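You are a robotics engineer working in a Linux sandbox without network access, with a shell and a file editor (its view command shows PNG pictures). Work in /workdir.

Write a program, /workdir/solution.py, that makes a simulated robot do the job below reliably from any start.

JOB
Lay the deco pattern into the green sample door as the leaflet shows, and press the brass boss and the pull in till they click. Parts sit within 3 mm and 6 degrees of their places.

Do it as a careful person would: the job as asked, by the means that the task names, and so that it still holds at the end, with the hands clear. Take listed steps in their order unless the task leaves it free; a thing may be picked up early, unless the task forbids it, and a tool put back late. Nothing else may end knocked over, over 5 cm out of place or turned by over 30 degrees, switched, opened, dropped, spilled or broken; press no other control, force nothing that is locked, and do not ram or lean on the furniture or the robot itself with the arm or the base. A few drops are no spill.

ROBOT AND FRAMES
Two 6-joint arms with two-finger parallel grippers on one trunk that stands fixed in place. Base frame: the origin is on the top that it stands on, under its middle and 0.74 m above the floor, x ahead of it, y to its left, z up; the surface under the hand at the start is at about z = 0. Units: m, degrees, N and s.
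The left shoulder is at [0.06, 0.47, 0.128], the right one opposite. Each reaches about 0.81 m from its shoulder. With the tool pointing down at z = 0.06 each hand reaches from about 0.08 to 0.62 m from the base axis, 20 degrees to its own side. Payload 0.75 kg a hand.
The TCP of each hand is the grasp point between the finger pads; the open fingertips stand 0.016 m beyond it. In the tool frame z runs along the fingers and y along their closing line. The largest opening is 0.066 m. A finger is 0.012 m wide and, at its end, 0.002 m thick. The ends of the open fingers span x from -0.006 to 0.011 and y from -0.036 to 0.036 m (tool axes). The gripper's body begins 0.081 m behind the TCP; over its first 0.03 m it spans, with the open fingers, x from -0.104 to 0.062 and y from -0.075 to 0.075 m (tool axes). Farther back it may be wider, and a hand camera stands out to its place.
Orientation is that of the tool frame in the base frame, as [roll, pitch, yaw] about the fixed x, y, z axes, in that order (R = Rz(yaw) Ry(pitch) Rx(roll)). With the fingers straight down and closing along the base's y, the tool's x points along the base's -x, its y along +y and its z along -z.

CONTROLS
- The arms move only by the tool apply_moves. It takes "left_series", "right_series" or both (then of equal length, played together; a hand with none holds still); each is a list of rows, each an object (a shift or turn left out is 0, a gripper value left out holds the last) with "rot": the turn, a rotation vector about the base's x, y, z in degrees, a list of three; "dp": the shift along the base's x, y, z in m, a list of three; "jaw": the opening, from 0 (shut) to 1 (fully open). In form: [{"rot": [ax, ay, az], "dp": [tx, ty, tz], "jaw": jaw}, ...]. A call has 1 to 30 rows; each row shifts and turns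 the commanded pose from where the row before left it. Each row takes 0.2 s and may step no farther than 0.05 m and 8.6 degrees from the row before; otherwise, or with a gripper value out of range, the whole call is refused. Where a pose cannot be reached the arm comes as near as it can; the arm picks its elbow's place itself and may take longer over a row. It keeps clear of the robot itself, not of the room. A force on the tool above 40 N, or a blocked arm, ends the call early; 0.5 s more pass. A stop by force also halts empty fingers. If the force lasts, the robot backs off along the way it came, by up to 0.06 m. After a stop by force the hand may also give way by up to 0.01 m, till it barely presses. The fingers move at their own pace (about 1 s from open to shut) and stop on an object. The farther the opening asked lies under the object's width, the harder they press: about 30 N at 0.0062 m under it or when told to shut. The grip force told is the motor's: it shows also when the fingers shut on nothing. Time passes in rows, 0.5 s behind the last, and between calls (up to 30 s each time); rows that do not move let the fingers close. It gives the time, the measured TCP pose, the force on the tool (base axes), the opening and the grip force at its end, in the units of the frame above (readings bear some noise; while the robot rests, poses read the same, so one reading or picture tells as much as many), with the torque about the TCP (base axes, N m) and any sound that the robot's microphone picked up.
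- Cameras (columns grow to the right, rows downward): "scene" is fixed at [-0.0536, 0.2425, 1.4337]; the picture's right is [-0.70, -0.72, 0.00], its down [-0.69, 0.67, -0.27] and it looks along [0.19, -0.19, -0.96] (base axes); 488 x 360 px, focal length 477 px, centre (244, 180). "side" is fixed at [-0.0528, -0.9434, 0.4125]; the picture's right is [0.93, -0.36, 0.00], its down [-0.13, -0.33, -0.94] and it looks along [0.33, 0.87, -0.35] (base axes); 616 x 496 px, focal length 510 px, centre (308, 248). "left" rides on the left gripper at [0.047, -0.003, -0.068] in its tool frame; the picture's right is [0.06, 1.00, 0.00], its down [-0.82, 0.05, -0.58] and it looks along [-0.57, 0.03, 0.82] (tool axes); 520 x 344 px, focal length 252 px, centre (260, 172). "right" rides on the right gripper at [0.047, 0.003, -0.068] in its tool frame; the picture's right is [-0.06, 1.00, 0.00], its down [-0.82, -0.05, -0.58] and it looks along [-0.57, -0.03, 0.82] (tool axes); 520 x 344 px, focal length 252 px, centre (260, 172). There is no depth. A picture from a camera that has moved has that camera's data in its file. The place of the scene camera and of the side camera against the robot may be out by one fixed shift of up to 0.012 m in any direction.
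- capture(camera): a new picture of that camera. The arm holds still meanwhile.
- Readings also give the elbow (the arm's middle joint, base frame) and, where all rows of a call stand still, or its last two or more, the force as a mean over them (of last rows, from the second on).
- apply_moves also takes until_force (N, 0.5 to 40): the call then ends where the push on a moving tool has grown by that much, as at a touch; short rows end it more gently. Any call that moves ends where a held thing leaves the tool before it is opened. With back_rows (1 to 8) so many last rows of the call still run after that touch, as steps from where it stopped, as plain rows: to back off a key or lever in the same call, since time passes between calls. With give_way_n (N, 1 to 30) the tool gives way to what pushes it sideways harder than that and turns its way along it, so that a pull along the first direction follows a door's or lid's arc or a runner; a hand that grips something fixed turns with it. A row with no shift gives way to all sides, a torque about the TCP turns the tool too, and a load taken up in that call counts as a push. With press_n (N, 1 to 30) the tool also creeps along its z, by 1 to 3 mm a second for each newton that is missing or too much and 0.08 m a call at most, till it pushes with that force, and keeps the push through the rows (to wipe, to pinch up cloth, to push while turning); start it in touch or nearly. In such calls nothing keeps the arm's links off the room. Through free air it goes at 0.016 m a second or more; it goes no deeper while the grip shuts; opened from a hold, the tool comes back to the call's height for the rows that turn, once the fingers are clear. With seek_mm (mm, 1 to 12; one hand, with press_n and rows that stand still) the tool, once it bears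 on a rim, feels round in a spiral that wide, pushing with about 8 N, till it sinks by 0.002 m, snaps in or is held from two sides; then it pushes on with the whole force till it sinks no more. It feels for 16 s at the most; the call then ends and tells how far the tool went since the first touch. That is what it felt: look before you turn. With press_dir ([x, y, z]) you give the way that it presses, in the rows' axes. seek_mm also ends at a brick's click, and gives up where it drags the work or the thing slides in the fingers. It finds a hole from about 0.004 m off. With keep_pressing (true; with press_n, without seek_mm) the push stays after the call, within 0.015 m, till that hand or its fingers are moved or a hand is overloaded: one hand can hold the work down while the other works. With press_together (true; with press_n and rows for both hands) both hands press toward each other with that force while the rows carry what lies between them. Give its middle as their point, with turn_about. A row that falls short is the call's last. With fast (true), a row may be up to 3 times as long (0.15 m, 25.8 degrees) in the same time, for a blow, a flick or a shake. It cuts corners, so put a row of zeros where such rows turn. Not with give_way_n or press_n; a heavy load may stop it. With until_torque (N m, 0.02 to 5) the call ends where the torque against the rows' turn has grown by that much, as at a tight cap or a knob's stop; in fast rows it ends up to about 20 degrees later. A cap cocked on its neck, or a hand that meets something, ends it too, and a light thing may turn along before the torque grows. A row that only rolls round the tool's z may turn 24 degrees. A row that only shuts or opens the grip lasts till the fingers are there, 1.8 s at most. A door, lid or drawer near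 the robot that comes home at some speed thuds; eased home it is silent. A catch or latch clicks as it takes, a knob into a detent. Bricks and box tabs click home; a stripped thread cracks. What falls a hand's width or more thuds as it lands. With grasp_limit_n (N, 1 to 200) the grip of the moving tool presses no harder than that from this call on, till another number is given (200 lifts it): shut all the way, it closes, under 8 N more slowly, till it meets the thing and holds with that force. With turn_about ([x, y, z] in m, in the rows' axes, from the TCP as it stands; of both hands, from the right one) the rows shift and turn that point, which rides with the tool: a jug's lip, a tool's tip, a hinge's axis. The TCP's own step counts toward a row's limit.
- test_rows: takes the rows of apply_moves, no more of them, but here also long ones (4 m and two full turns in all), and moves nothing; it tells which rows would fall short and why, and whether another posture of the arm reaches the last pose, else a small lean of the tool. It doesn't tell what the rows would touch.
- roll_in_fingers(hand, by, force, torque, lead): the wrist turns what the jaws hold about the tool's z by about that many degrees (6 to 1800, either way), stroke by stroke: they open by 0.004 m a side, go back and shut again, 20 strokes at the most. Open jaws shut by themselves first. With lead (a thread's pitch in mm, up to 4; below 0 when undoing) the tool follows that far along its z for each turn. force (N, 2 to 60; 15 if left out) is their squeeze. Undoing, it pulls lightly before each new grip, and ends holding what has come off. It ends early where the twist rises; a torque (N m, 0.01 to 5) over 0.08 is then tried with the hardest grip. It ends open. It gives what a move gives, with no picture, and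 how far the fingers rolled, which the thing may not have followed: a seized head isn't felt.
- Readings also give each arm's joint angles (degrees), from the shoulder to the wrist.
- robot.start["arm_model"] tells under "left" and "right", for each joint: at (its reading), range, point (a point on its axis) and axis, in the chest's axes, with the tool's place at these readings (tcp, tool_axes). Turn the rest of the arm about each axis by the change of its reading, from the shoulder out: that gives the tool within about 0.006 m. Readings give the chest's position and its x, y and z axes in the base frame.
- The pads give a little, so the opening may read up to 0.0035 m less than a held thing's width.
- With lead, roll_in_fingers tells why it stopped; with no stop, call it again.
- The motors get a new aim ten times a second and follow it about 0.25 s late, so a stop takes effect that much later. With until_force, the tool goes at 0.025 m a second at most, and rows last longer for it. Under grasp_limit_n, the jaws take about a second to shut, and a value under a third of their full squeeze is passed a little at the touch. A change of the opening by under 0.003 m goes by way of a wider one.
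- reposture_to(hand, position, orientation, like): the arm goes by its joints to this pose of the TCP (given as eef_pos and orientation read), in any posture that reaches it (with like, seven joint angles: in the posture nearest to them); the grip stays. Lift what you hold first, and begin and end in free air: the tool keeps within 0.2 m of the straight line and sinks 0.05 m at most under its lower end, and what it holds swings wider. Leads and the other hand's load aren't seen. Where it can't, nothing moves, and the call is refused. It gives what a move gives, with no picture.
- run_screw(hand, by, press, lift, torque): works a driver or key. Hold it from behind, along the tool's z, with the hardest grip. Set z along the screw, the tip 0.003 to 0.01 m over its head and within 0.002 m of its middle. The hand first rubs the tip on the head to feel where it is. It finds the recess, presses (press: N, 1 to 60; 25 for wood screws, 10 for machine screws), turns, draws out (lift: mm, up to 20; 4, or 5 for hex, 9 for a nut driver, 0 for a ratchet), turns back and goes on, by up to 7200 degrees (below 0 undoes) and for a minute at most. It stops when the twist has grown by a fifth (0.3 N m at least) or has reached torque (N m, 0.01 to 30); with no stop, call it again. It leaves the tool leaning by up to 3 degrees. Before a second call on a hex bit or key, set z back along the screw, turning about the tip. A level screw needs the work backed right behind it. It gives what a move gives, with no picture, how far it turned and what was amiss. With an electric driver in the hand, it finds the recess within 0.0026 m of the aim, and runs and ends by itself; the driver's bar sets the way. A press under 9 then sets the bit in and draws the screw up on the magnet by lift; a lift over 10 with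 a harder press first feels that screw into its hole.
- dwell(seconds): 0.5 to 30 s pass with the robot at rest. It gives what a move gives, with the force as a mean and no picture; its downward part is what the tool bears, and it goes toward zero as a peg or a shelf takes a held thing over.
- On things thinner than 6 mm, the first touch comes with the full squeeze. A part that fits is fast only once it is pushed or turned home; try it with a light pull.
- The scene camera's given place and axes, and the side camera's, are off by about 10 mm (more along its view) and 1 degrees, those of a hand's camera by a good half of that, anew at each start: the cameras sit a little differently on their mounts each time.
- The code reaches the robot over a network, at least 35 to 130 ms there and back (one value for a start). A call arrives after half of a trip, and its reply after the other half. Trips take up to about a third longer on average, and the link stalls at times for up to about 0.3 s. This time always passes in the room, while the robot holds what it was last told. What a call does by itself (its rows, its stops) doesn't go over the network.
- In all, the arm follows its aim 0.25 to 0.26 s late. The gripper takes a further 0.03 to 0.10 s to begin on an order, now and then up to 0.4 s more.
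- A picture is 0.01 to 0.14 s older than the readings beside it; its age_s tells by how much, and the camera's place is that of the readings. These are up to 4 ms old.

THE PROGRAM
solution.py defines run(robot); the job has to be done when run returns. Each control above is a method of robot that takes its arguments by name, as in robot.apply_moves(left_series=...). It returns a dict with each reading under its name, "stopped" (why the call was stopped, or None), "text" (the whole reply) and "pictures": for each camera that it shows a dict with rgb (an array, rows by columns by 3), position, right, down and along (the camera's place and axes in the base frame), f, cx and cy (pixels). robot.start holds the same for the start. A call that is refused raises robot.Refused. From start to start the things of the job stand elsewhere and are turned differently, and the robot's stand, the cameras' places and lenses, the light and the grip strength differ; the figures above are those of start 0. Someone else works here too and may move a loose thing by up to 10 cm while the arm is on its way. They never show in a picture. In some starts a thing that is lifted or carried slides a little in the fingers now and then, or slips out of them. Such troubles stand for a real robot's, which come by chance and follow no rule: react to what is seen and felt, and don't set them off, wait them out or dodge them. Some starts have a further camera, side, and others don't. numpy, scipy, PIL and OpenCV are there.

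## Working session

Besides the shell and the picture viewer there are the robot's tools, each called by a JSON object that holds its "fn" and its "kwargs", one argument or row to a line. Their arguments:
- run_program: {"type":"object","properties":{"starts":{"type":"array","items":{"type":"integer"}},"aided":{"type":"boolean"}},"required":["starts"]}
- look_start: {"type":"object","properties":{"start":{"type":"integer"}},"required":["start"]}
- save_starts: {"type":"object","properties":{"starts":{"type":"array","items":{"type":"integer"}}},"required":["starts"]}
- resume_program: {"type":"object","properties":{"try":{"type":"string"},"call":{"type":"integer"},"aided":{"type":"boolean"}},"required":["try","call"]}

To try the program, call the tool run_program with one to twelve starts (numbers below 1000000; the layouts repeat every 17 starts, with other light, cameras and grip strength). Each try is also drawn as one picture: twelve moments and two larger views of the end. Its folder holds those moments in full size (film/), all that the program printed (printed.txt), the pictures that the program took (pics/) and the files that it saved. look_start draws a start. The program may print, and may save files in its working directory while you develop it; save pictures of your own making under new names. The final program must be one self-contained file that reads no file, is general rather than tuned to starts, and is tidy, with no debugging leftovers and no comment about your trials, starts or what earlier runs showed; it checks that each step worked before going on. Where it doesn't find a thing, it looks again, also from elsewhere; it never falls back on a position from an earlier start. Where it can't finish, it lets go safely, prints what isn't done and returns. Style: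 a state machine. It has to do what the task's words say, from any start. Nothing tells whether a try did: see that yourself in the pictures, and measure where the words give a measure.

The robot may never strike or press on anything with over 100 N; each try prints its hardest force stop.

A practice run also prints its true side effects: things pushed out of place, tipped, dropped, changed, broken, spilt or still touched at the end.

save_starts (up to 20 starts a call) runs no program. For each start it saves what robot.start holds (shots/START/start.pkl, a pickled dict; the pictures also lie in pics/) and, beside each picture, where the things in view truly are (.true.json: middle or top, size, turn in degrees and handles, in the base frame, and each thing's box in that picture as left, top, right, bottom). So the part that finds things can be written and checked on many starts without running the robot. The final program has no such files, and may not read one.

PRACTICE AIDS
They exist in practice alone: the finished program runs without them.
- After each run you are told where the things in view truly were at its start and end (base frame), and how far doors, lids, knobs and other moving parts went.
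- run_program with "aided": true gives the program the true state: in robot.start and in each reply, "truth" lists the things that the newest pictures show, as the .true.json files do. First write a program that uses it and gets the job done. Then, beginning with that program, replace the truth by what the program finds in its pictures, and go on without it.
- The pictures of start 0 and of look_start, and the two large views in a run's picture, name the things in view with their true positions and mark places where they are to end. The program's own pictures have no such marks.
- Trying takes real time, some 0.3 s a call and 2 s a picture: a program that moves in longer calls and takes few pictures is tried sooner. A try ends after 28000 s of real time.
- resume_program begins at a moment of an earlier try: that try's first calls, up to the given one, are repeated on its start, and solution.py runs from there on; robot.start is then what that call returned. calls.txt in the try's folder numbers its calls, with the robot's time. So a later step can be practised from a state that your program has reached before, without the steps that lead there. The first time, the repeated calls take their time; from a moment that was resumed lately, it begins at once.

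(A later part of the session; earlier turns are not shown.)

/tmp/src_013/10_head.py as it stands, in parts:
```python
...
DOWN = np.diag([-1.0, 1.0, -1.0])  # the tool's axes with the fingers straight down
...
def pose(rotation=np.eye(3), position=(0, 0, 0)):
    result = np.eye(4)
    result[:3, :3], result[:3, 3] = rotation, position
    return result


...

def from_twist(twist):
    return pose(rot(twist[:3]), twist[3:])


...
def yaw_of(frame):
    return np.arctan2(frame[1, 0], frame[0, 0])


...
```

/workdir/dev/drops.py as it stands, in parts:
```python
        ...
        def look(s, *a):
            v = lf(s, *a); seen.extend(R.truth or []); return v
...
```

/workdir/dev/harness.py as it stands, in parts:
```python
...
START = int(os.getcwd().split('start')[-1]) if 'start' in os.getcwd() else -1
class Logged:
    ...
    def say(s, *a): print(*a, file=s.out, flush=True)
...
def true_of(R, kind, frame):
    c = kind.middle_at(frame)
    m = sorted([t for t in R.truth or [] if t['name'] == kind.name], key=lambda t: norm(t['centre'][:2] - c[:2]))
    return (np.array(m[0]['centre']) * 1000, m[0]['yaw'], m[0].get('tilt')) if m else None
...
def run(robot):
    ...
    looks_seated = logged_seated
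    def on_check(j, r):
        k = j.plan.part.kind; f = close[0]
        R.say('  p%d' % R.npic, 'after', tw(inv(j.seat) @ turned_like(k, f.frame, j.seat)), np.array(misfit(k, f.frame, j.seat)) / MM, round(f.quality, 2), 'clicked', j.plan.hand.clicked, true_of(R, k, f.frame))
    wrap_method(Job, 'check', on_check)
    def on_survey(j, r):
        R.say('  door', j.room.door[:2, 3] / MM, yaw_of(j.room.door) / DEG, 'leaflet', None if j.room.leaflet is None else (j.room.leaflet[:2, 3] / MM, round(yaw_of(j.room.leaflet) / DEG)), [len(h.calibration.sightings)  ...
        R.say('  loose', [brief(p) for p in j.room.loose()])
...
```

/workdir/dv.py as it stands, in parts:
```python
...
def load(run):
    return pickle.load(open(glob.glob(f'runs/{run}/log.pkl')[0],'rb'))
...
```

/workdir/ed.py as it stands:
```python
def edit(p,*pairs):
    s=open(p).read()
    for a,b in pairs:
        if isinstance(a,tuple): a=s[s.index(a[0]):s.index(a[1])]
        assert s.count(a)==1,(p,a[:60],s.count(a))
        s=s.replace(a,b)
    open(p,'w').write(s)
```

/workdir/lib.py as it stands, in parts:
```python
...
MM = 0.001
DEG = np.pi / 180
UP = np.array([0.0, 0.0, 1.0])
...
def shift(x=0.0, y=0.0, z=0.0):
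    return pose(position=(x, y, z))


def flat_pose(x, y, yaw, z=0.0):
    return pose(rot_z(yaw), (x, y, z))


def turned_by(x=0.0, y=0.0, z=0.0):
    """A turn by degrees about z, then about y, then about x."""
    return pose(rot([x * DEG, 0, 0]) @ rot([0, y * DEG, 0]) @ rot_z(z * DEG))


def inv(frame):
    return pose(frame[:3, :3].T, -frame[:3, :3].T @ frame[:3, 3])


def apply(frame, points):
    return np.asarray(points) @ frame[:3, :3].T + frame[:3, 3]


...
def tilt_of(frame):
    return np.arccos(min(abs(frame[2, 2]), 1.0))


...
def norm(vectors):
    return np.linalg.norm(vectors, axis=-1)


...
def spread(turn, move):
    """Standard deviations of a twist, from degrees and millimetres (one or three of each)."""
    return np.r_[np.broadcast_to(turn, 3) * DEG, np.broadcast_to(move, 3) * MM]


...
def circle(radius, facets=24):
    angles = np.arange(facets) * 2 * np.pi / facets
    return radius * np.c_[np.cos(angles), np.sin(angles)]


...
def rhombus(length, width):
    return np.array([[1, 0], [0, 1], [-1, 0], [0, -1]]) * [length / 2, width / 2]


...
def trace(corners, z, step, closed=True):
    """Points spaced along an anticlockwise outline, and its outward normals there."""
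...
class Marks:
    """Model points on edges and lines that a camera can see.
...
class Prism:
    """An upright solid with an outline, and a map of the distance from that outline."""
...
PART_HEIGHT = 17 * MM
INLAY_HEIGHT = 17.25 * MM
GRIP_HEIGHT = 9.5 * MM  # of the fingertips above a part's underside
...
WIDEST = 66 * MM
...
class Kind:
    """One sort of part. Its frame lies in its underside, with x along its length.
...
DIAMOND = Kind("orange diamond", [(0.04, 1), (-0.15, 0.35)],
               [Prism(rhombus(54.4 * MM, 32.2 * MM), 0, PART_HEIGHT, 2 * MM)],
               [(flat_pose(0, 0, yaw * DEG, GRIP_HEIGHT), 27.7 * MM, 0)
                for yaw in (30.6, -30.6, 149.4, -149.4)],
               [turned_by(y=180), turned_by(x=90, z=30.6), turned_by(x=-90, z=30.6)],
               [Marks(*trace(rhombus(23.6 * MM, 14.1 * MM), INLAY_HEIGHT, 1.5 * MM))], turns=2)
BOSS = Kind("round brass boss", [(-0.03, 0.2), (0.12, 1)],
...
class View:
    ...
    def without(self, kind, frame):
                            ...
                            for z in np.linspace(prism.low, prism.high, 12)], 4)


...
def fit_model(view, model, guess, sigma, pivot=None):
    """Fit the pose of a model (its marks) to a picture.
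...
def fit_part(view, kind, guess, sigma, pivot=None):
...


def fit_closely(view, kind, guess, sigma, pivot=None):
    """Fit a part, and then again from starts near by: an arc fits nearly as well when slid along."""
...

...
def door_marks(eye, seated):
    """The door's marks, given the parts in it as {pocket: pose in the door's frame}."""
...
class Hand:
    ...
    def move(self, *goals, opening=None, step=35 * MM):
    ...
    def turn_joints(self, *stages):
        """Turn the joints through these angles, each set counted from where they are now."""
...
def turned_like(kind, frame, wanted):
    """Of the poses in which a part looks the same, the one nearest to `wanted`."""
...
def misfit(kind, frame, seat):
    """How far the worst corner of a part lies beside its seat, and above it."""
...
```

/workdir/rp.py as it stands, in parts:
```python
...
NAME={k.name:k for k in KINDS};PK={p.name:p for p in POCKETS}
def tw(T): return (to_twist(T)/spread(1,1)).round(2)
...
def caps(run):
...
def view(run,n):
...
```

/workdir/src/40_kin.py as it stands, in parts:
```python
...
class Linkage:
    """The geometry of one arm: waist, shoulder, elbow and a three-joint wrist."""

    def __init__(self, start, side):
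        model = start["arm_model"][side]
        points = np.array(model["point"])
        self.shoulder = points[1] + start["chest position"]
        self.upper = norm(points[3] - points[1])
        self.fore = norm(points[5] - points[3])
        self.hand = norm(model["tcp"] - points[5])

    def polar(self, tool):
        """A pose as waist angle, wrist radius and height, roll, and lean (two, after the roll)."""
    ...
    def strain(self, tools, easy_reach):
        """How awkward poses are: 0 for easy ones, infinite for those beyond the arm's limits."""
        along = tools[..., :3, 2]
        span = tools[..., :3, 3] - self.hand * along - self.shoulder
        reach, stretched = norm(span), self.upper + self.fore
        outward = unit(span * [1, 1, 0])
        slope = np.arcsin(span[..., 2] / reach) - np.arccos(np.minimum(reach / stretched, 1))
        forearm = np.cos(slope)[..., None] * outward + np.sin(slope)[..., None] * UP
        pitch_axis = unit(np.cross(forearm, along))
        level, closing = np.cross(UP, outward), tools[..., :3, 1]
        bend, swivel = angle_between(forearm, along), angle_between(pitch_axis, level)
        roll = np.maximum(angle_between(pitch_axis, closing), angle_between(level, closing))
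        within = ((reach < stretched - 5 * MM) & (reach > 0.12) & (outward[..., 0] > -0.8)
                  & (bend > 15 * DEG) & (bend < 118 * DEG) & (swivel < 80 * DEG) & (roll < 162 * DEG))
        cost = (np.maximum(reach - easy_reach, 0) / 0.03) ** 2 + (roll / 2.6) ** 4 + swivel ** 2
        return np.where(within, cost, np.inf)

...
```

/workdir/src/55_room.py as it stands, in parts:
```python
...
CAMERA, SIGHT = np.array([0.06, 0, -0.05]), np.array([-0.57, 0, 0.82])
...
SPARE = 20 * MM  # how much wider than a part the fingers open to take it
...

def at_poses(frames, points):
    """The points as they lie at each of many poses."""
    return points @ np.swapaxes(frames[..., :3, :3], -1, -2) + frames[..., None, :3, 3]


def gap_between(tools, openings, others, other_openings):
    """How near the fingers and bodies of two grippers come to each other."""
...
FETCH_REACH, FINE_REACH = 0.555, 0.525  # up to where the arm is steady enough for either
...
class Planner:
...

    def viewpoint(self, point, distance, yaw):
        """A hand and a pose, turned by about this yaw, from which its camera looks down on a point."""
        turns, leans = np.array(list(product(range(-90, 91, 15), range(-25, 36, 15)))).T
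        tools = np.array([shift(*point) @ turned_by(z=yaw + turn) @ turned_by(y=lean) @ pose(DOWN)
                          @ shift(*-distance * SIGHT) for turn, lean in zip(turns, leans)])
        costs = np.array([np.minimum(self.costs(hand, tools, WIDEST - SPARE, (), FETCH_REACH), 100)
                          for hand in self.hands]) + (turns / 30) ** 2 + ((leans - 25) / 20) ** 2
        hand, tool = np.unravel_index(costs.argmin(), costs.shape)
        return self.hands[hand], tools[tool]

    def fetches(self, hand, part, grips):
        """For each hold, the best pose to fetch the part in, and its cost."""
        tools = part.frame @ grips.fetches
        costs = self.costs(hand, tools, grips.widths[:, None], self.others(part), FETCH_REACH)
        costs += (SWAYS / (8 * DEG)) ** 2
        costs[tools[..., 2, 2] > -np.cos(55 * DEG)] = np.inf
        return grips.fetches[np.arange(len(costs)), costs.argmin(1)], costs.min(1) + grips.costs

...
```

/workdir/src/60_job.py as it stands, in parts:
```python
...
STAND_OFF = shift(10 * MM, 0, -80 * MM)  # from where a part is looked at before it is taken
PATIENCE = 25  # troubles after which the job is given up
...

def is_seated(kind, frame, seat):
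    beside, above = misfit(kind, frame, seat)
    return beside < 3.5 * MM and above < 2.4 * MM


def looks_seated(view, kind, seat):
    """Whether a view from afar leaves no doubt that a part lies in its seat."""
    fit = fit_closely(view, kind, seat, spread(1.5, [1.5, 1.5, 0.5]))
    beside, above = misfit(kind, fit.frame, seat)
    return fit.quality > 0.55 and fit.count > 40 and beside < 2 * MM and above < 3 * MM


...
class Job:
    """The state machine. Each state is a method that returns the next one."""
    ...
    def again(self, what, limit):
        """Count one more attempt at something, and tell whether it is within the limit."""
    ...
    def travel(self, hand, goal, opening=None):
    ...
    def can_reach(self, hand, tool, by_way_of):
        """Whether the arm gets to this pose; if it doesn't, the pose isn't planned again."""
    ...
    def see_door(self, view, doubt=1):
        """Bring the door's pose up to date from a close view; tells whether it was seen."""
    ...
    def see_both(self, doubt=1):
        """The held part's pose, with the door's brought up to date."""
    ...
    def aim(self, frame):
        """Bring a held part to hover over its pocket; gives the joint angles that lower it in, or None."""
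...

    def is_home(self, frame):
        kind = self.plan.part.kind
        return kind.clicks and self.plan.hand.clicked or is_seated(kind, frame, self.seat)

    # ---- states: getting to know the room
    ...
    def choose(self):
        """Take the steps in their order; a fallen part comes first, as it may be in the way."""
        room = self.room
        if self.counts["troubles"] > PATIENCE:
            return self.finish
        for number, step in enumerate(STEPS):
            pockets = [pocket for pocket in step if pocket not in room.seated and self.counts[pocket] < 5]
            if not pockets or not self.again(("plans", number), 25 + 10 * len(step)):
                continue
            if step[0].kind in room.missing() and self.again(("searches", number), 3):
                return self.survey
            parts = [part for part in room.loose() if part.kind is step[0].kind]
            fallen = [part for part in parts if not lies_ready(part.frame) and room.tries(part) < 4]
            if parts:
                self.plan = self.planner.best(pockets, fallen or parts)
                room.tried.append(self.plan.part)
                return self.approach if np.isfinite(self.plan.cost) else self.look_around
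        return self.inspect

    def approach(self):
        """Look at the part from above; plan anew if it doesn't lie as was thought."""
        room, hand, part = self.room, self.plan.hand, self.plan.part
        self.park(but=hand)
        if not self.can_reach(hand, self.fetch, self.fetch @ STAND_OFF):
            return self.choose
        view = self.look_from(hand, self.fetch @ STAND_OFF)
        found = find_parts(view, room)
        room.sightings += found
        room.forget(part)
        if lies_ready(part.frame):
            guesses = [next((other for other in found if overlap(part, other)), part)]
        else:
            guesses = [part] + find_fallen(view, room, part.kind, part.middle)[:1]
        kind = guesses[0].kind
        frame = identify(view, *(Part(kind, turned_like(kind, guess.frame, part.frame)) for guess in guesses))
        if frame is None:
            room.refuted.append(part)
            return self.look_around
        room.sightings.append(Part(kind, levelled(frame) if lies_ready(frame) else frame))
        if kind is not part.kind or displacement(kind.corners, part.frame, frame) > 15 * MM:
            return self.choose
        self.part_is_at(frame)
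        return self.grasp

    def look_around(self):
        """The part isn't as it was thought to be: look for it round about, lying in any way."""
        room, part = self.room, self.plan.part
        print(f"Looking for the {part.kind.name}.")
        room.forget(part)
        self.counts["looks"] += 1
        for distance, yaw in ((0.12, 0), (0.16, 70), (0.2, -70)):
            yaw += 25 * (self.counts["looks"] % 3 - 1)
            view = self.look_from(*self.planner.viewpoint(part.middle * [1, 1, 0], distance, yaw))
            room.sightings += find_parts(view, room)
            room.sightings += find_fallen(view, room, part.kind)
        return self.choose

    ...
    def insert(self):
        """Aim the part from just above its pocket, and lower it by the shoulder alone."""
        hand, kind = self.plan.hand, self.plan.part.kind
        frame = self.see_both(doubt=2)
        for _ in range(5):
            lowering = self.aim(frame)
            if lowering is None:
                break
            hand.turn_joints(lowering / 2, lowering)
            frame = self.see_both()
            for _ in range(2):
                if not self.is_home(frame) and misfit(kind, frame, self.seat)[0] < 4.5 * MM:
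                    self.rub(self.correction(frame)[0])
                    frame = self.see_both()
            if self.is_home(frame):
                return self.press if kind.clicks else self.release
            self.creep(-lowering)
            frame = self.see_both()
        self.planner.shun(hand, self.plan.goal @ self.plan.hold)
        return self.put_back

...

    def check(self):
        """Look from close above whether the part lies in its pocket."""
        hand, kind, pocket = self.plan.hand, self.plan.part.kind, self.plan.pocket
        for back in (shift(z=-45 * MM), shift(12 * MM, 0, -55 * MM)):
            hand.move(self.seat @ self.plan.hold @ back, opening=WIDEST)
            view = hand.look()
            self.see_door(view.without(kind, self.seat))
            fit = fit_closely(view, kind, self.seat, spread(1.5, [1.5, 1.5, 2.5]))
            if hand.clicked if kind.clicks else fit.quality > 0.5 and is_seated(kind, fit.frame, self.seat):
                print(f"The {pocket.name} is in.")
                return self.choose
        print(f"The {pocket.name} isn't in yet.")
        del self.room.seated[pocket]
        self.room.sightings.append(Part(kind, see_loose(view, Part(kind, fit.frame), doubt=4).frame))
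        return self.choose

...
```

```bash
cd /workdir; cat > t44.py <<'E'
from rp import *
import lib,glob,sys
def mk(L,W,bev,l,w,H=17):
    return Kind("orange diamond", DIAMOND.tints,[Prism(rhombus(L*MM, W*MM), 0, H*MM, 2 * MM,bev*MM)],[(flat_pose(0, 0, 0, GRIP_HEIGHT), 27.7 * MM, 0)],[],[Marks(*trace(rhombus(l*MM,w*MM), INLAY_HEIGHT, 1.5 * MM))], turns=2)
data=[]
for d in sorted(glob.glob('runs/01[23]_*')):
    run=d[5:]
    if run=='013_start35':continue
    c=caps(run)
    for n,l in c.items():
        if l['state']=='check' and l['plan']['kind']=='orange diamond':
            for m in (n-1,n):
                v,l2=view(run,m); door=c[n]['door']; seated={PK[k]:f for k,f in l2['seated'].items()}
                seat=door@inv(l['roomdoor'])@l['plan']['goal']
                if m==n:
                    f=fit_model(v.without(DIAMOND,seat),door_marks(apply(inv(door),v.eye),seated),door,spread(.7,2.5),shift(*l['tool'][:3,3])); seat=f.frame@inv(l['roomdoor'])@l['plan']['goal']
                data.append((run,m,m==n,v,seat))
for args in [(54.4,32.2,0,23.6,14.1),(54.4,32.2,.3,23.6,14.1),(54.4,32.2,.6,23.6,14.1),(54,32,0,23.6,14.1),(54,32,.4,23.6,14.1),(54,32,.4,24,14.2),(54,32,.4,23.2,13.8),(55,32.6,.9,23.6,14.1)]:
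    k=mk(*args);R={0:[],1:[]}
    for run,m,chk,v,seat in data:
        if (run,m) in(('013_start30',176),('013_start30',177)):continue
        f=fit_closely(v,k,seat,spread(1.5,[1.5,1.5,2.5]));R[chk].append([*tw(inv(seat)@turned_like(k,f.frame,seat)),f.quality])
    print(args,*['\n   %s sd %s q %.3f'%(np.median(R[i],0)[:6].round(2),np.std(R[i],0)[:6].round(2),np.mean(R[i],0)[6]) for i in(0,1)])
E
python t44.py
```

```text
(54.4, 32.2, 0, 23.6, 14.1) 
   [ 0.   -0.07  0.4   0.15  0.1  -1.33] sd [0.52 0.51 0.63 0.78 0.51 1.28] q 0.833 
   [ 0.04  0.11  0.   -0.15  0.11 -1.47] sd [0.4  0.34 0.32 0.63 0.35 1.  ] q 0.889
(54.4, 32.2, 0.3, 23.6, 14.1) 
   [ 0.04 -0.42  0.34  0.35  0.12 -1.63] sd [0.55 0.63 0.74 0.88 0.5  1.48] q 0.848 
   [ 0.23 -0.28 -0.03 -0.36  0.17 -0.79] sd [0.69 0.47 0.34 0.64 0.37 1.  ] q 0.879
(54.4, 32.2, 0.6, 23.6, 14.1) 
   [ 0.16 -0.63  0.26  0.46  0.09 -0.96] sd [0.82 0.8  0.64 0.8  0.43 1.36] q 0.843 
   [ 0.04 -0.03 -0.16 -0.19  0.17 -1.09] sd [0.81 0.63 0.45 0.65 0.39 0.93] q 0.860
(54, 32, 0, 23.6, 14.1) 
   [-0.09 -0.17  0.05  0.21  0.02 -0.95] sd [0.58 0.59 0.63 0.66 0.53 1.33] q 0.829 
   [-0.05  0.03 -0.02 -0.31  0.   -0.82] sd [0.37 0.4  0.32 0.62 0.38 0.92] q 0.886
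(54, 32, 0.4, 23.6, 14.1) 
   [-0.02 -0.55  0.41  0.45  0.14 -1.07] sd [0.68 0.75 0.7  0.81 0.41 1.39] q 0.841 
   [ 0.46 -0.54  0.01 -0.52  0.    0.13] sd [0.85 0.6  0.33 0.7  0.42 1.1 ] q 0.866
(54, 32, 0.4, 24, 14.2) 
   [ 0.   -0.4   0.38  0.41  0.15 -1.11] sd [0.69 0.73 0.59 0.78 0.45 1.44] q 0.818 
   [ 0.54 -0.53  0.02 -0.52 -0.02  0.03] sd [0.96 0.68 0.33 0.68 0.4  1.22] q 0.853
(54, 32, 0.4, 23.2, 13.8) 
   [ 0.01 -0.54  0.31  0.19  0.08 -0.87] sd [0.56 0.77 0.71 0.77 0.37 1.35] q 0.853 
   [ 0.31 -0.46 -0.01 -0.52  0.02  0.29] sd [0.75 0.61 0.35 0.77 0.44 0.98] q 0.885
(55, 32.6, 0.9, 23.6, 14.1) 
   [ 0.09 -0.71 -0.04  0.2   0.09 -1.07] sd [1.   0.89 0.42 0.74 0.41 1.2 ] q 0.838 
   [-0.03  0.14  0.06 -0.01  0.21 -1.79] sd [0.38 0.29 0.37 0.67 0.39 0.76] q 0.870
```

```bash
cd /workdir; sed -i 's/^for args in .*/for args in [(54,32,0,23.2,13.8),(54,32,0.15,23.2,13.8),(54,32,0,22.7,13.44),(53.6,31.7,0,23.2,13.8),(53.6,31.7,0,22.7,13.44),(54,31.6,0,23.2,13.8),(53.5,32,0,23.2,13.8)]:/' t44.py; python t44.py
```

```text
(54, 32, 0, 23.2, 13.8) 
   [-0.11 -0.1   0.01 -0.11  0.   -0.53] sd [0.44 0.54 0.52 0.61 0.51 1.05] q 0.839 
   [ 0.01  0.07 -0.02 -0.34  0.03 -0.58] sd [0.38 0.37 0.37 0.65 0.39 0.88] q 0.898
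(54, 32, 0.15, 23.2, 13.8) 
   [ 0.04 -0.25  0.21  0.06  0.01 -0.32] sd [0.4  0.63 0.62 0.66 0.49 1.18] q 0.841 
   [ 0.03 -0.09  0.04 -0.46  0.05 -0.29] sd [0.48 0.44 0.31 0.73 0.39 1.06] q 0.897
(54, 32, 0, 22.7, 13.44) 
   [-0.17 -0.04  0.05 -0.08 -0.1  -0.15] sd [0.53 0.63 0.46 0.74 0.57 1.04] q 0.820 
   [ 0.01  0.03 -0.03 -0.38  0.02 -0.39] sd [0.38 0.36 0.36 0.71 0.42 0.94] q 0.892
(53.6, 31.7, 0, 23.2, 13.8) 
   [-0.18 -0.09  0.28 -0.12  0.03 -0.23] sd [0.57 0.8  0.63 0.61 0.51 1.19] q 0.841 
   [-0.02 -0.05 -0.04 -0.56 -0.02  0.12] sd [0.41 0.46 0.34 0.74 0.44 0.97] q 0.895
(53.6, 31.7, 0, 22.7, 13.44) 
   [-0.15 -0.2   0.07 -0.21 -0.08  0.35] sd [0.48 0.61 0.47 0.86 0.57 1.06] q 0.826 
   [ 0.05 -0.04 -0.05 -0.6   0.02  0.63] sd [0.36 0.36 0.36 0.83 0.49 0.9 ] q 0.895
(54, 31.6, 0, 23.2, 13.8) 
   [-0.11 -0.08  0.19 -0.02  0.09 -0.55] sd [0.61 0.6  0.67 0.75 0.48 1.38] q 0.844 
   [ 0.04  0.16 -0.05 -0.54  0.03  0.07] sd [0.48 0.38 0.35 0.78 0.39 1.13] q 0.894
(53.5, 32, 0, 23.2, 13.8) 
   [-0.06 -0.33  0.17  0.05 -0.02 -0.11] sd [0.52 0.56 0.63 0.63 0.58 1.13] q 0.840 
   [-0.01 -0.12 -0.01 -0.42 -0.02 -0.13] sd [0.38 0.46 0.37 0.69 0.44 0.92] q 0.898
```

```bash
cd /workdir; python - <<'E'
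from ed import edit
edit('src/20_shapes.py',("rhombus(54.4 * MM, 32.2 * MM)","rhombus(54 * MM, 32 * MM)"),("rhombus(23.6 * MM, 14.1 * MM)","rhombus(23.2 * MM, 13.8 * MM)"),("27.7 * MM","27.5 * MM"))
E
./build.sh; cat > t45.py <<'E'
from rp import *
import lib,glob,sys
from multiprocessing import Pool
def one(run):
    c=caps(run);R=[]
    for n,l in c.items():
        if l['state']=='check' and not NAME[l['plan']['kind']].clicks:
            k=NAME[l['plan']['kind']]
            v,l2=view(run,n); door=l['door']; seated={PK[k]:f for k,f in l['seated'].items()}
            seat=door@inv(l['roomdoor'])@l['plan']['goal']
            f=fit_model(v.without(k,seat),door_marks(apply(inv(door),v.eye),seated),door,spread(.7,2.5),shift(*l['tool'][:3,3])); seat=f.frame@inv(l['roomdoor'])@l['plan']['goal']
            f0=fit_closely(v,k,seat,spread(1.5,[1.5,1.5,2.5]))
            piv=f0.frame@shift(z=15*MM)
            fs=[fit_part(v,k,piv@turned_by(x=x,y=y)@shift(z=-15*MM),spread([3,3,1.5],[1.5,1.5,2.5]),piv) for x,y in((9,0),(-9,0),(0,6),(0,-6))]
            f1=max(fs,key=lambda f:f.quality)
            t=[t for t in l['r'].get('truth') or [] if t['name']==k.name and norm(t['centre'][:2]-seat[:2,3])<.03]
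            R.append((run,n,k.name.split()[-2],round(f0.quality,2),round(f1.quality-f0.quality,3),round(tilt_of(inv(seat)@f1.frame)/DEG,1),(np.array(misfit(k,f1.frame,seat))/MM).round(1).tolist(),t and (t[0]['centre'][2],t[0].get('tilt'))))
    return R
runs=[d[5:] for d in sorted(glob.glob('runs/01[23]_*')) if d!='runs/013_start35']
R=sum(Pool(2).map(one,runs),[])
pickle.dump(R,open('/tmp/t45.pkl','wb'))
print(len(R))
for r in sorted([r for r in R if r[5]>3],key=lambda r:-r[4])[:25]:print(r)
print([r for r in R if r[-1] and r[-1][1]>1])
E
python t45.py
```

```text
168
('013_start30', 177, 'orange', 0.8, 0.068, np.float64(6.9), [3.5, 3.3], (0.027, 13))
('013_start7', 141, 'green', 0.82, 0.046, np.float64(5.1), [1.8, -0.3], (0.025, 0))
('013_start5', 155, 'green', 0.85, 0.045, np.float64(8.3), [3.0, 2.0], (0.025, 0))
('013_start17', 68, 'half', 0.84, 0.043, np.float64(4.1), [1.8, 0.7], (0.025, 0))
('013_start16', 170, 'orange', 0.87, 0.039, np.float64(9.1), [2.8, -2.5], (0.025, 0))
('013_start31', 187, 'half', 0.84, 0.034, np.float64(3.3), [3.7, -1.8], (0.025, 0))
('013_start7', 181, 'orange', 0.86, 0.033, np.float64(3.7), [1.7, 0.3], (0.025, 0))
('013_start36', 121, 'green', 0.76, 0.031, np.float64(3.1), [1.4, 0.9], (0.025, 0))
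('013_start31', 91, 'teal', 0.76, 0.03, np.float64(3.8), [0.8, 0.2], (0.025, 0))
('013_start10', 106, 'cream', 0.85, 0.028, np.float64(3.2), [1.1, 0.1], (0.025, 0))
('013_start17', 219, 'orange', 0.88, 0.026, np.float64(3.6), [1.1, 0.4], (0.025, 0))
('013_start30', 135, 'green', 0.83, 0.025, np.float64(3.8), [1.1, 0.1], (0.025, 0))
('013_start31', 149, 'green', 0.84, 0.025, np.float64(6.9), [1.5, 4.7], (0.025, 0))
('013_start32', 139, 'green', 0.78, 0.023, np.float64(3.4), [1.7, -0.3], (0.025, 0))
('013_start36', 76, 'teal', 0.77, 0.021, np.float64(3.6), [1.8, -0.9], (0.025, 0))
('013_start7', 110, 'cream', 0.81, 0.018, np.float64(4.0), [1.3, 0.0], (0.025, 0))
('012_start13', 224, 'teal', 0.86, 0.016, np.float64(3.1), [1.5, 1.0], (0.025, 0))
('012_start14', 59, 'orange', 0.94, 0.012, np.float64(6.5), [1.7, -0.1], (0.025, 0))
('013_start10', 145, 'green', 0.83, 0.011, np.float64(3.5), [1.2, 0.2], (0.025, 0))
('013_start30', 117, 'cream', 0.86, 0.01, np.float64(4.2), [2.1, -0.4], (0.025, 0))
('013_start32', 118, 'green', 0.79, 0.005, np.float64(3.2), [1.6, 0.3], (0.025, 0))
('013_start32', 166, 'orange', 0.94, 0.004, np.float64(7.0), [2.3, -0.1], (0.025, 0))
('013_start20', 168, 'orange', 0.91, 0.002, np.float64(5.7), [1.3, 2.8], (0.025, 0))
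('013_start20', 182, 'cream', 0.88, -0.0, np.float64(4.7), [2.2, -0.3], (0.025, 0))
('013_start29', 158, 'green', 0.85, 0.0, np.float64(3.5), [0.7, -0.4], (0.025, 0))
[('013_start30', 177, 'orange', 0.8, 0.068, np.float64(6.9), [3.5, 3.3], (0.027, 13))]
```

```bash
cd /workdir; python - <<'E'
from ed import edit
edit('src/55_room.py',('''def at_poses(frames, points):
    """The points as they lie at each of many poses."""
    return points @ np.swapaxes(frames[..., :3, :3], -1, -2) + frames[..., None, :3, 3]


''',''),
(("    def viewpoint(","    def fetches("),'''    def viewpoint(self, hands, point, distance, yaw, lean=25):
        """A hand and a pose, turned and leaning about as told, from which its camera looks at a point."""
        turns, leans = np.array(list(product(range(-90, 91, 15), range(-25, 36, 15)))).T
        tools = np.array([shift(*point) @ turned_by(z=yaw + turn) @ turned_by(y=tip) @ pose(DOWN)
                          @ shift(*-distance * SIGHT) for turn, tip in zip(turns, leans)])
        costs = np.array([np.minimum(self.costs(hand, tools, WIDEST - SPARE, (), FETCH_REACH), 100)
                          for hand in hands]) + (turns / 30) ** 2 + ((leans - lean) / 20) ** 2
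        hand, tool = np.unravel_index(costs.argmin(), costs.shape)
        return hands[hand], tools[tool]

'''))
edit('src/10_head.py',('''def from_twist(''','''def at_poses(frames, points):
    """The points as they lie at each of many poses."""
    return points @ np.swapaxes(frames[..., :3, :3], -1, -2) + frames[..., None, :3, 3]


def from_twist('''))
edit('src/40_kin.py',('''    """The geometry of one arm: waist, shoulder, elbow and a three-joint wrist."""
''','''    """The geometry of one arm: waist, shoulder, elbow and a three-joint wrist."""

    RAIL = np.array(list(product((-0.05, 0.04), (-0.075, 0, 0.075), [-0.08])))  # of the gripper, tool frame
'''),
(("        within = ((reach","        return np.where(within"),'''        rail = at_poses(tools, self.RAIL) - self.shoulder
        clear = np.hypot(norm(rail[..., :2]), np.maximum(rail[..., 2] - 0.032, 0)).min(-1)
        within = ((reach < stretched - 5 * MM) & (reach > 0.12) & (outward[..., 0] > -0.8) & (clear > 0.09)
                  & (bend > 15 * DEG) & (bend < 118 * DEG) & (swivel < 80 * DEG) & (roll < 162 * DEG))
        cost = ((np.maximum(reach - easy_reach, 0) / 0.03) ** 2 + (roll / 2.6) ** 4 + swivel ** 2
                + (np.maximum(0.108 - clear, 0) / (5 * MM)) ** 2)
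'''))
edit('src/60_job.py',
('''                room.tried.append(self.plan.part)
                return self.approach if np.isfinite(self.plan.cost) else self.look_around
''','''                return self.approach
'''),
('''        if self.counts["troubles"] > PATIENCE:
            return self.finish
''','''        if max(self.counts["troubles"], self.counts["looks"]) > PATIENCE:
            return self.finish
'''),
('''self.again(("searches", number), 3):''','''self.again(("searches", number), 3) and self.counts["surveys"] < 6:'''),
('''        if not self.can_reach(hand, self.fetch, self.fetch @ STAND_OFF):
            return self.choose
        view =''','''        possible = np.isfinite(self.plan.cost)
        if possible and not self.can_reach(hand, self.fetch, self.fetch @ STAND_OFF):
            return self.choose
        room.tried.append(part)
        if not possible:
            return self.look_around
        view ='''),
("self.planner.viewpoint(part.middle * [1, 1, 0], distance, yaw)","self.planner.viewpoint(self.hands, part.middle * [1, 1, 0], distance, yaw)"),
(("def is_seated(","def looks_seated("),'''def is_seated(kind, frame, seat, slack=2.4 * MM):
    beside, above = misfit(kind, frame, seat)
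    return beside < 3.5 * MM and above < slack and tilt_of(inv(seat) @ frame) < 5 * DEG


def see_laid(view, kind, seat, benefit):
    """Fit a part in its pocket: tipped on the rim, or flat, which has some benefit of the doubt."""
    flat = fit_closely(view, kind, seat, spread(1.5, [1.5, 1.5, 2.5]))
    top = flat.frame @ shift(z=PART_HEIGHT)
    fits = [fit_part(view, kind, top @ turned_by(x, y) @ shift(z=-PART_HEIGHT),
                     spread([3, 3, 1.5], [1.5, 1.5, 2.5]), top) for x, y in circle(1, 6) * (10, 7)]
    tipped = [fit for fit in fits if tilt_of(inv(seat) @ fit.frame) > 5 * DEG]
    return max([flat] + tipped, key=lambda fit: fit.quality + benefit * (fit is flat))


'''),
('''    def is_home(self, frame):
        kind = self.plan.part.kind
        return kind.clicks and self.plan.hand.clicked or is_seated(kind, frame, self.seat)
''','''    def is_home(self, frame, slack):
        kind = self.plan.part.kind
        return kind.clicks and self.plan.hand.clicked or is_seated(kind, frame, self.seat, slack)
'''),
('''            for _ in range(2):
                if not self.is_home(frame) and misfit''','''            for slack in (1 * MM, 1.7 * MM):
                if not self.is_home(frame, slack) and misfit'''),
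("            if self.is_home(frame):\n","            if self.is_home(frame, 2.4 * MM):\n"),
(("    def check(self):","                print(f\"The {pocket.name} is in."),'''    def check(self):
        """Look from close above whether the part lies in its pocket, and in doubt from the side."""
        hand, kind, pocket = self.plan.hand, self.plan.part.kind, self.plan.pocket
        hand.move(self.seat @ self.plan.hold @ shift(z=-45 * MM), opening=WIDEST)
        for benefit in (0.01, 0.04):
            if benefit > 0.01:
                yaw = yaw_of(hand.tool @ pose(DOWN))
                self.travel(*self.planner.viewpoint([hand], self.seat[:3, 3], 0.07, yaw / DEG, lean=-10))
            view = hand.look()
            self.see_door(view.without(kind, self.seat))
            fit = see_laid(view, kind, self.seat, benefit)
            if hand.clicked if kind.clicks else fit.quality > 0.5 and is_seated(kind, fit.frame, self.seat):
'''))
E
cat dev/drops.py; cat mk.sh; python - <<'E'
from rp import *
for d in sorted(glob.glob('runs/013_*')):
    log=pickle.load(open(d+'/log.pkl','rb'))
    ds=[t for l in log for t in l['r'].get('truth') or [] if t['name'].startswith('green sample')or 'door' in t['name'] and t['centre'][0]<.6 and abs(t['centre'][1])<.2]
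    print(d,ds[0]['name'],ds[0]['centre'],ds[0]['yaw'],ds[-1]['centre'],ds[-1]['yaw'],open(d+'/notes.txt').read().count('wiggled'))
E
```

```text
# ---- dev: let each part fall once from a tilted hand, to practise the recovery
def extras(job, R):
    global STEPS
    rng = np.random.default_rng(START)
    order = [(1, 5, 4, 0), (4, 6, 2), (5, 3, 0, 6), (2, 0, 1, 6)][START % 4]
    STEPS = tuple(STEPS[i][:2] for i in order)
    carry = Job.carry
    def dropping(self):
        plan, hand = self.plan, self.plan.hand
        if plan.relayed or not self.again(('dropped', plan.part.kind.name), min(2, sum(p.kind is plan.part.kind for p in POCKETS))): return carry(self)
        for _ in range(4000):
            at = plan.part.frame[:3, 3] + rng.uniform(.2, .9) * (plan.goal[:3, 3] - plan.part.frame[:3, 3])
            axis = unit(np.r_[rng.normal(size=2), 0])
            turn = rot(axis * rng.uniform(65, 115) * DEG) @ plan.part.frame[:3, :3]
            frame = pose(turn, at); frame[2, 3] += rng.uniform(.05, .075) - apply(frame, plan.part.kind.corners)[:, 2].min()
            tool = frame @ inv(hand.held)
            if self.room.costs(hand, tool[None], plan.width, self.planner.others(plan.part), .53)[0] < 2.2 and hand.linkage.polar(tool)[2] > .02 and hand.reaches(shift(z=.1) @ hand.tool, shift(z=.06) @ tool, tool): break
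        else: return carry(self)
        hand.move(shift(z=.1) @ hand.tool); hand.move(shift(z=.06) @ tool, tool); hand.grip(WIDEST); hand.move(shift(z=.06) @ tool); hand.grip(0)
        R.say('  DROPPED', brief(Part(plan.part.kind, frame)))
        raise Stopped('dropped for practice')
    Job.carry = dropping
    around = Job.look_around; choose = Job.choose
    def checked(self):
        seen = []; lf = Job.look_from
        def look(s, *a):
            v = lf(s, *a); seen.extend(R.truth or []); return v
        Job.look_from = look
        try: r = around(self)
        finally: Job.look_from = lf
        k = self.plan.part.kind; true = [np.array(t['centre']) for t in seen if t['name'] == k.name]
        if FILTER: self.room.sightings = [p for p in self.room.sightings if p.kind is not k or p.merit >= 5 or lies_ready(p.frame) or any(norm(k.middle_at(p.frame) - c) < .016 for c in true)]
        return r
    Job.look_around = checked
    def limited(self):
        for n in range(len(STEPS)): self.counts['searches', n] = max(self.counts['searches', n], 2)
        if R.n - R.n0 > 1100 or time.process_time() > 1000: return self.finish
        return choose(self)
    Job.choose = limited
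FILTER = True
#!/bin/bash
cd /workdir; ./build.sh; cat lib.py dev/harness.py $@ > solution.py; python -c "import solution"
runs/013_start10 sample door [0.3, 0.06, 0.012] -90.0 [0.3, 0.06, 0.012] -90.0 3
runs/013_start16 sample door [0.3, -0.09, 0.012] -90.0 [0.3, -0.09, 0.012] -90.0 2
runs/013_start17 sample door [0.25, -0.09, 0.012] -90.0 [0.25, -0.09, 0.012] -90.0 1
runs/013_start20 sample door [0.3, 0.01, 0.012] -90.0 [0.3, 0.01, 0.012] -90.0 3
runs/013_start29 sample door [0.3, 0.01, 0.012] -90.0 [0.3, 0.01, 0.012] -90.0 2
runs/013_start30 sample door [0.3, 0.01, 0.012] -90.0 [0.3, 0.01, 0.012] -90.0 3
runs/013_start31 sample door [0.3, -0.09, 0.012] -90.0 [0.3, -0.09, 0.012] -90.0 6
runs/013_start32 sample door [0.3, 0.01, 0.012] -90.0 [0.3, 0.01, 0.012] -90.0 1
runs/013_start35 sample door [0.3, 0.01, 0.012] -90.0 [0.3, 0.01, 0.012] -90.0 2
runs/013_start36 sample door [0.25, -0.04, 0.012] -90.0 [0.25, -0.04, 0.012] -90.0 3
runs/013_start5 sample door [0.3, 0.01, 0.012] -90.0 [0.3, 0.01, 0.012] -90.0 4
runs/013_start7 sample door [0.3, -0.09, 0.012] -90.0 [0.3, -0.09, 0.012] -90.0 4
```

```bash
cd /workdir; python - <<'E'
from ed import edit
edit('src/60_job.py',('''            if benefit > 0.01:
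                yaw = yaw_of(hand.tool @ pose(DOWN))
                self.travel(*self.planner.viewpoint([hand], self.seat[:3, 3], 0.07, yaw / DEG, lean=-10))
''','''            if benefit > 0.01:
                top, yaw = apply(self.seat, PART_HEIGHT * UP), yaw_of(hand.tool @ pose(DOWN))
                self.travel(*self.planner.viewpoint([hand], top, 0.08, yaw / DEG, lean=-10))
'''))
edit('dev/harness.py',(("    def on_check(","    def on_survey("),'''    global see_laid
    sla = see_laid
    def logged_laid(view, k, seat, b):
        f = sla(view, k, seat, b)
        R.say('  p%d' % R.npic, 'after', tw(inv(seat) @ turned_like(k, f.frame, seat)), np.array(misfit(k, f.frame, seat)) / MM, round(f.quality, 2), round(close[0].quality, 2), 'clicked', job.plan.hand.clicked, true_of(R, k, f.frame)); return f
    see_laid = logged_laid
'''))
E
cat > dev/tips.py <<'E'


# ---- dev: lay parts beside their pockets first, to practise the check
def extras(job, R):
    global STEPS
    if START < 100: return
    rng = np.random.default_rng(START)
    STEPS = (STEPS[1][START % 2:][:1], STEPS[2 + START % 2][START // 2 % 2:][:1], STEPS[4][START % 2::2], STEPS[5])
    insert, check = Job.insert, Job.check
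    def bad(self):
        plan, hand = self.plan, self.plan.hand
        if not self.again(('tipped', plan.pocket.name), 1): return insert(self)
        frame = self.see_both(doubt=2); a = rng.uniform(0, 7); d = rng.uniform(1.5, 3) * MM
        self.plan = plan._replace(goal=plan.goal @ shift(d * np.cos(a), d * np.sin(a)))
        try: lowering = self.aim(frame)
        finally: self.plan = plan
        if lowering is None: return insert(self)
        hand.turn_joints(lowering / 2, lowering); self.see_both(); R.say('  TIPPED')
        return self.release
    def both(self):
        hand = self.plan.hand
        if self.again(('viewed', self.plan.pocket.name), 1):
            hand.move(self.seat @ self.plan.hold @ shift(z=-45 * MM), opening=WIDEST); hand.look()
            top, yaw = apply(self.seat, PART_HEIGHT * UP), yaw_of(hand.tool @ pose(DOWN))
            self.travel(*self.planner.viewpoint([hand], top, 0.08, yaw / DEG, lean=-10)); hand.look()
            self.travel(hand, self.seat @ self.plan.hold @ shift(z=-45 * MM))
        return check(self)
    Job.insert, Job.check = bad, both
E
./mk.sh dev/tips.py
```

```text
(no output)
```

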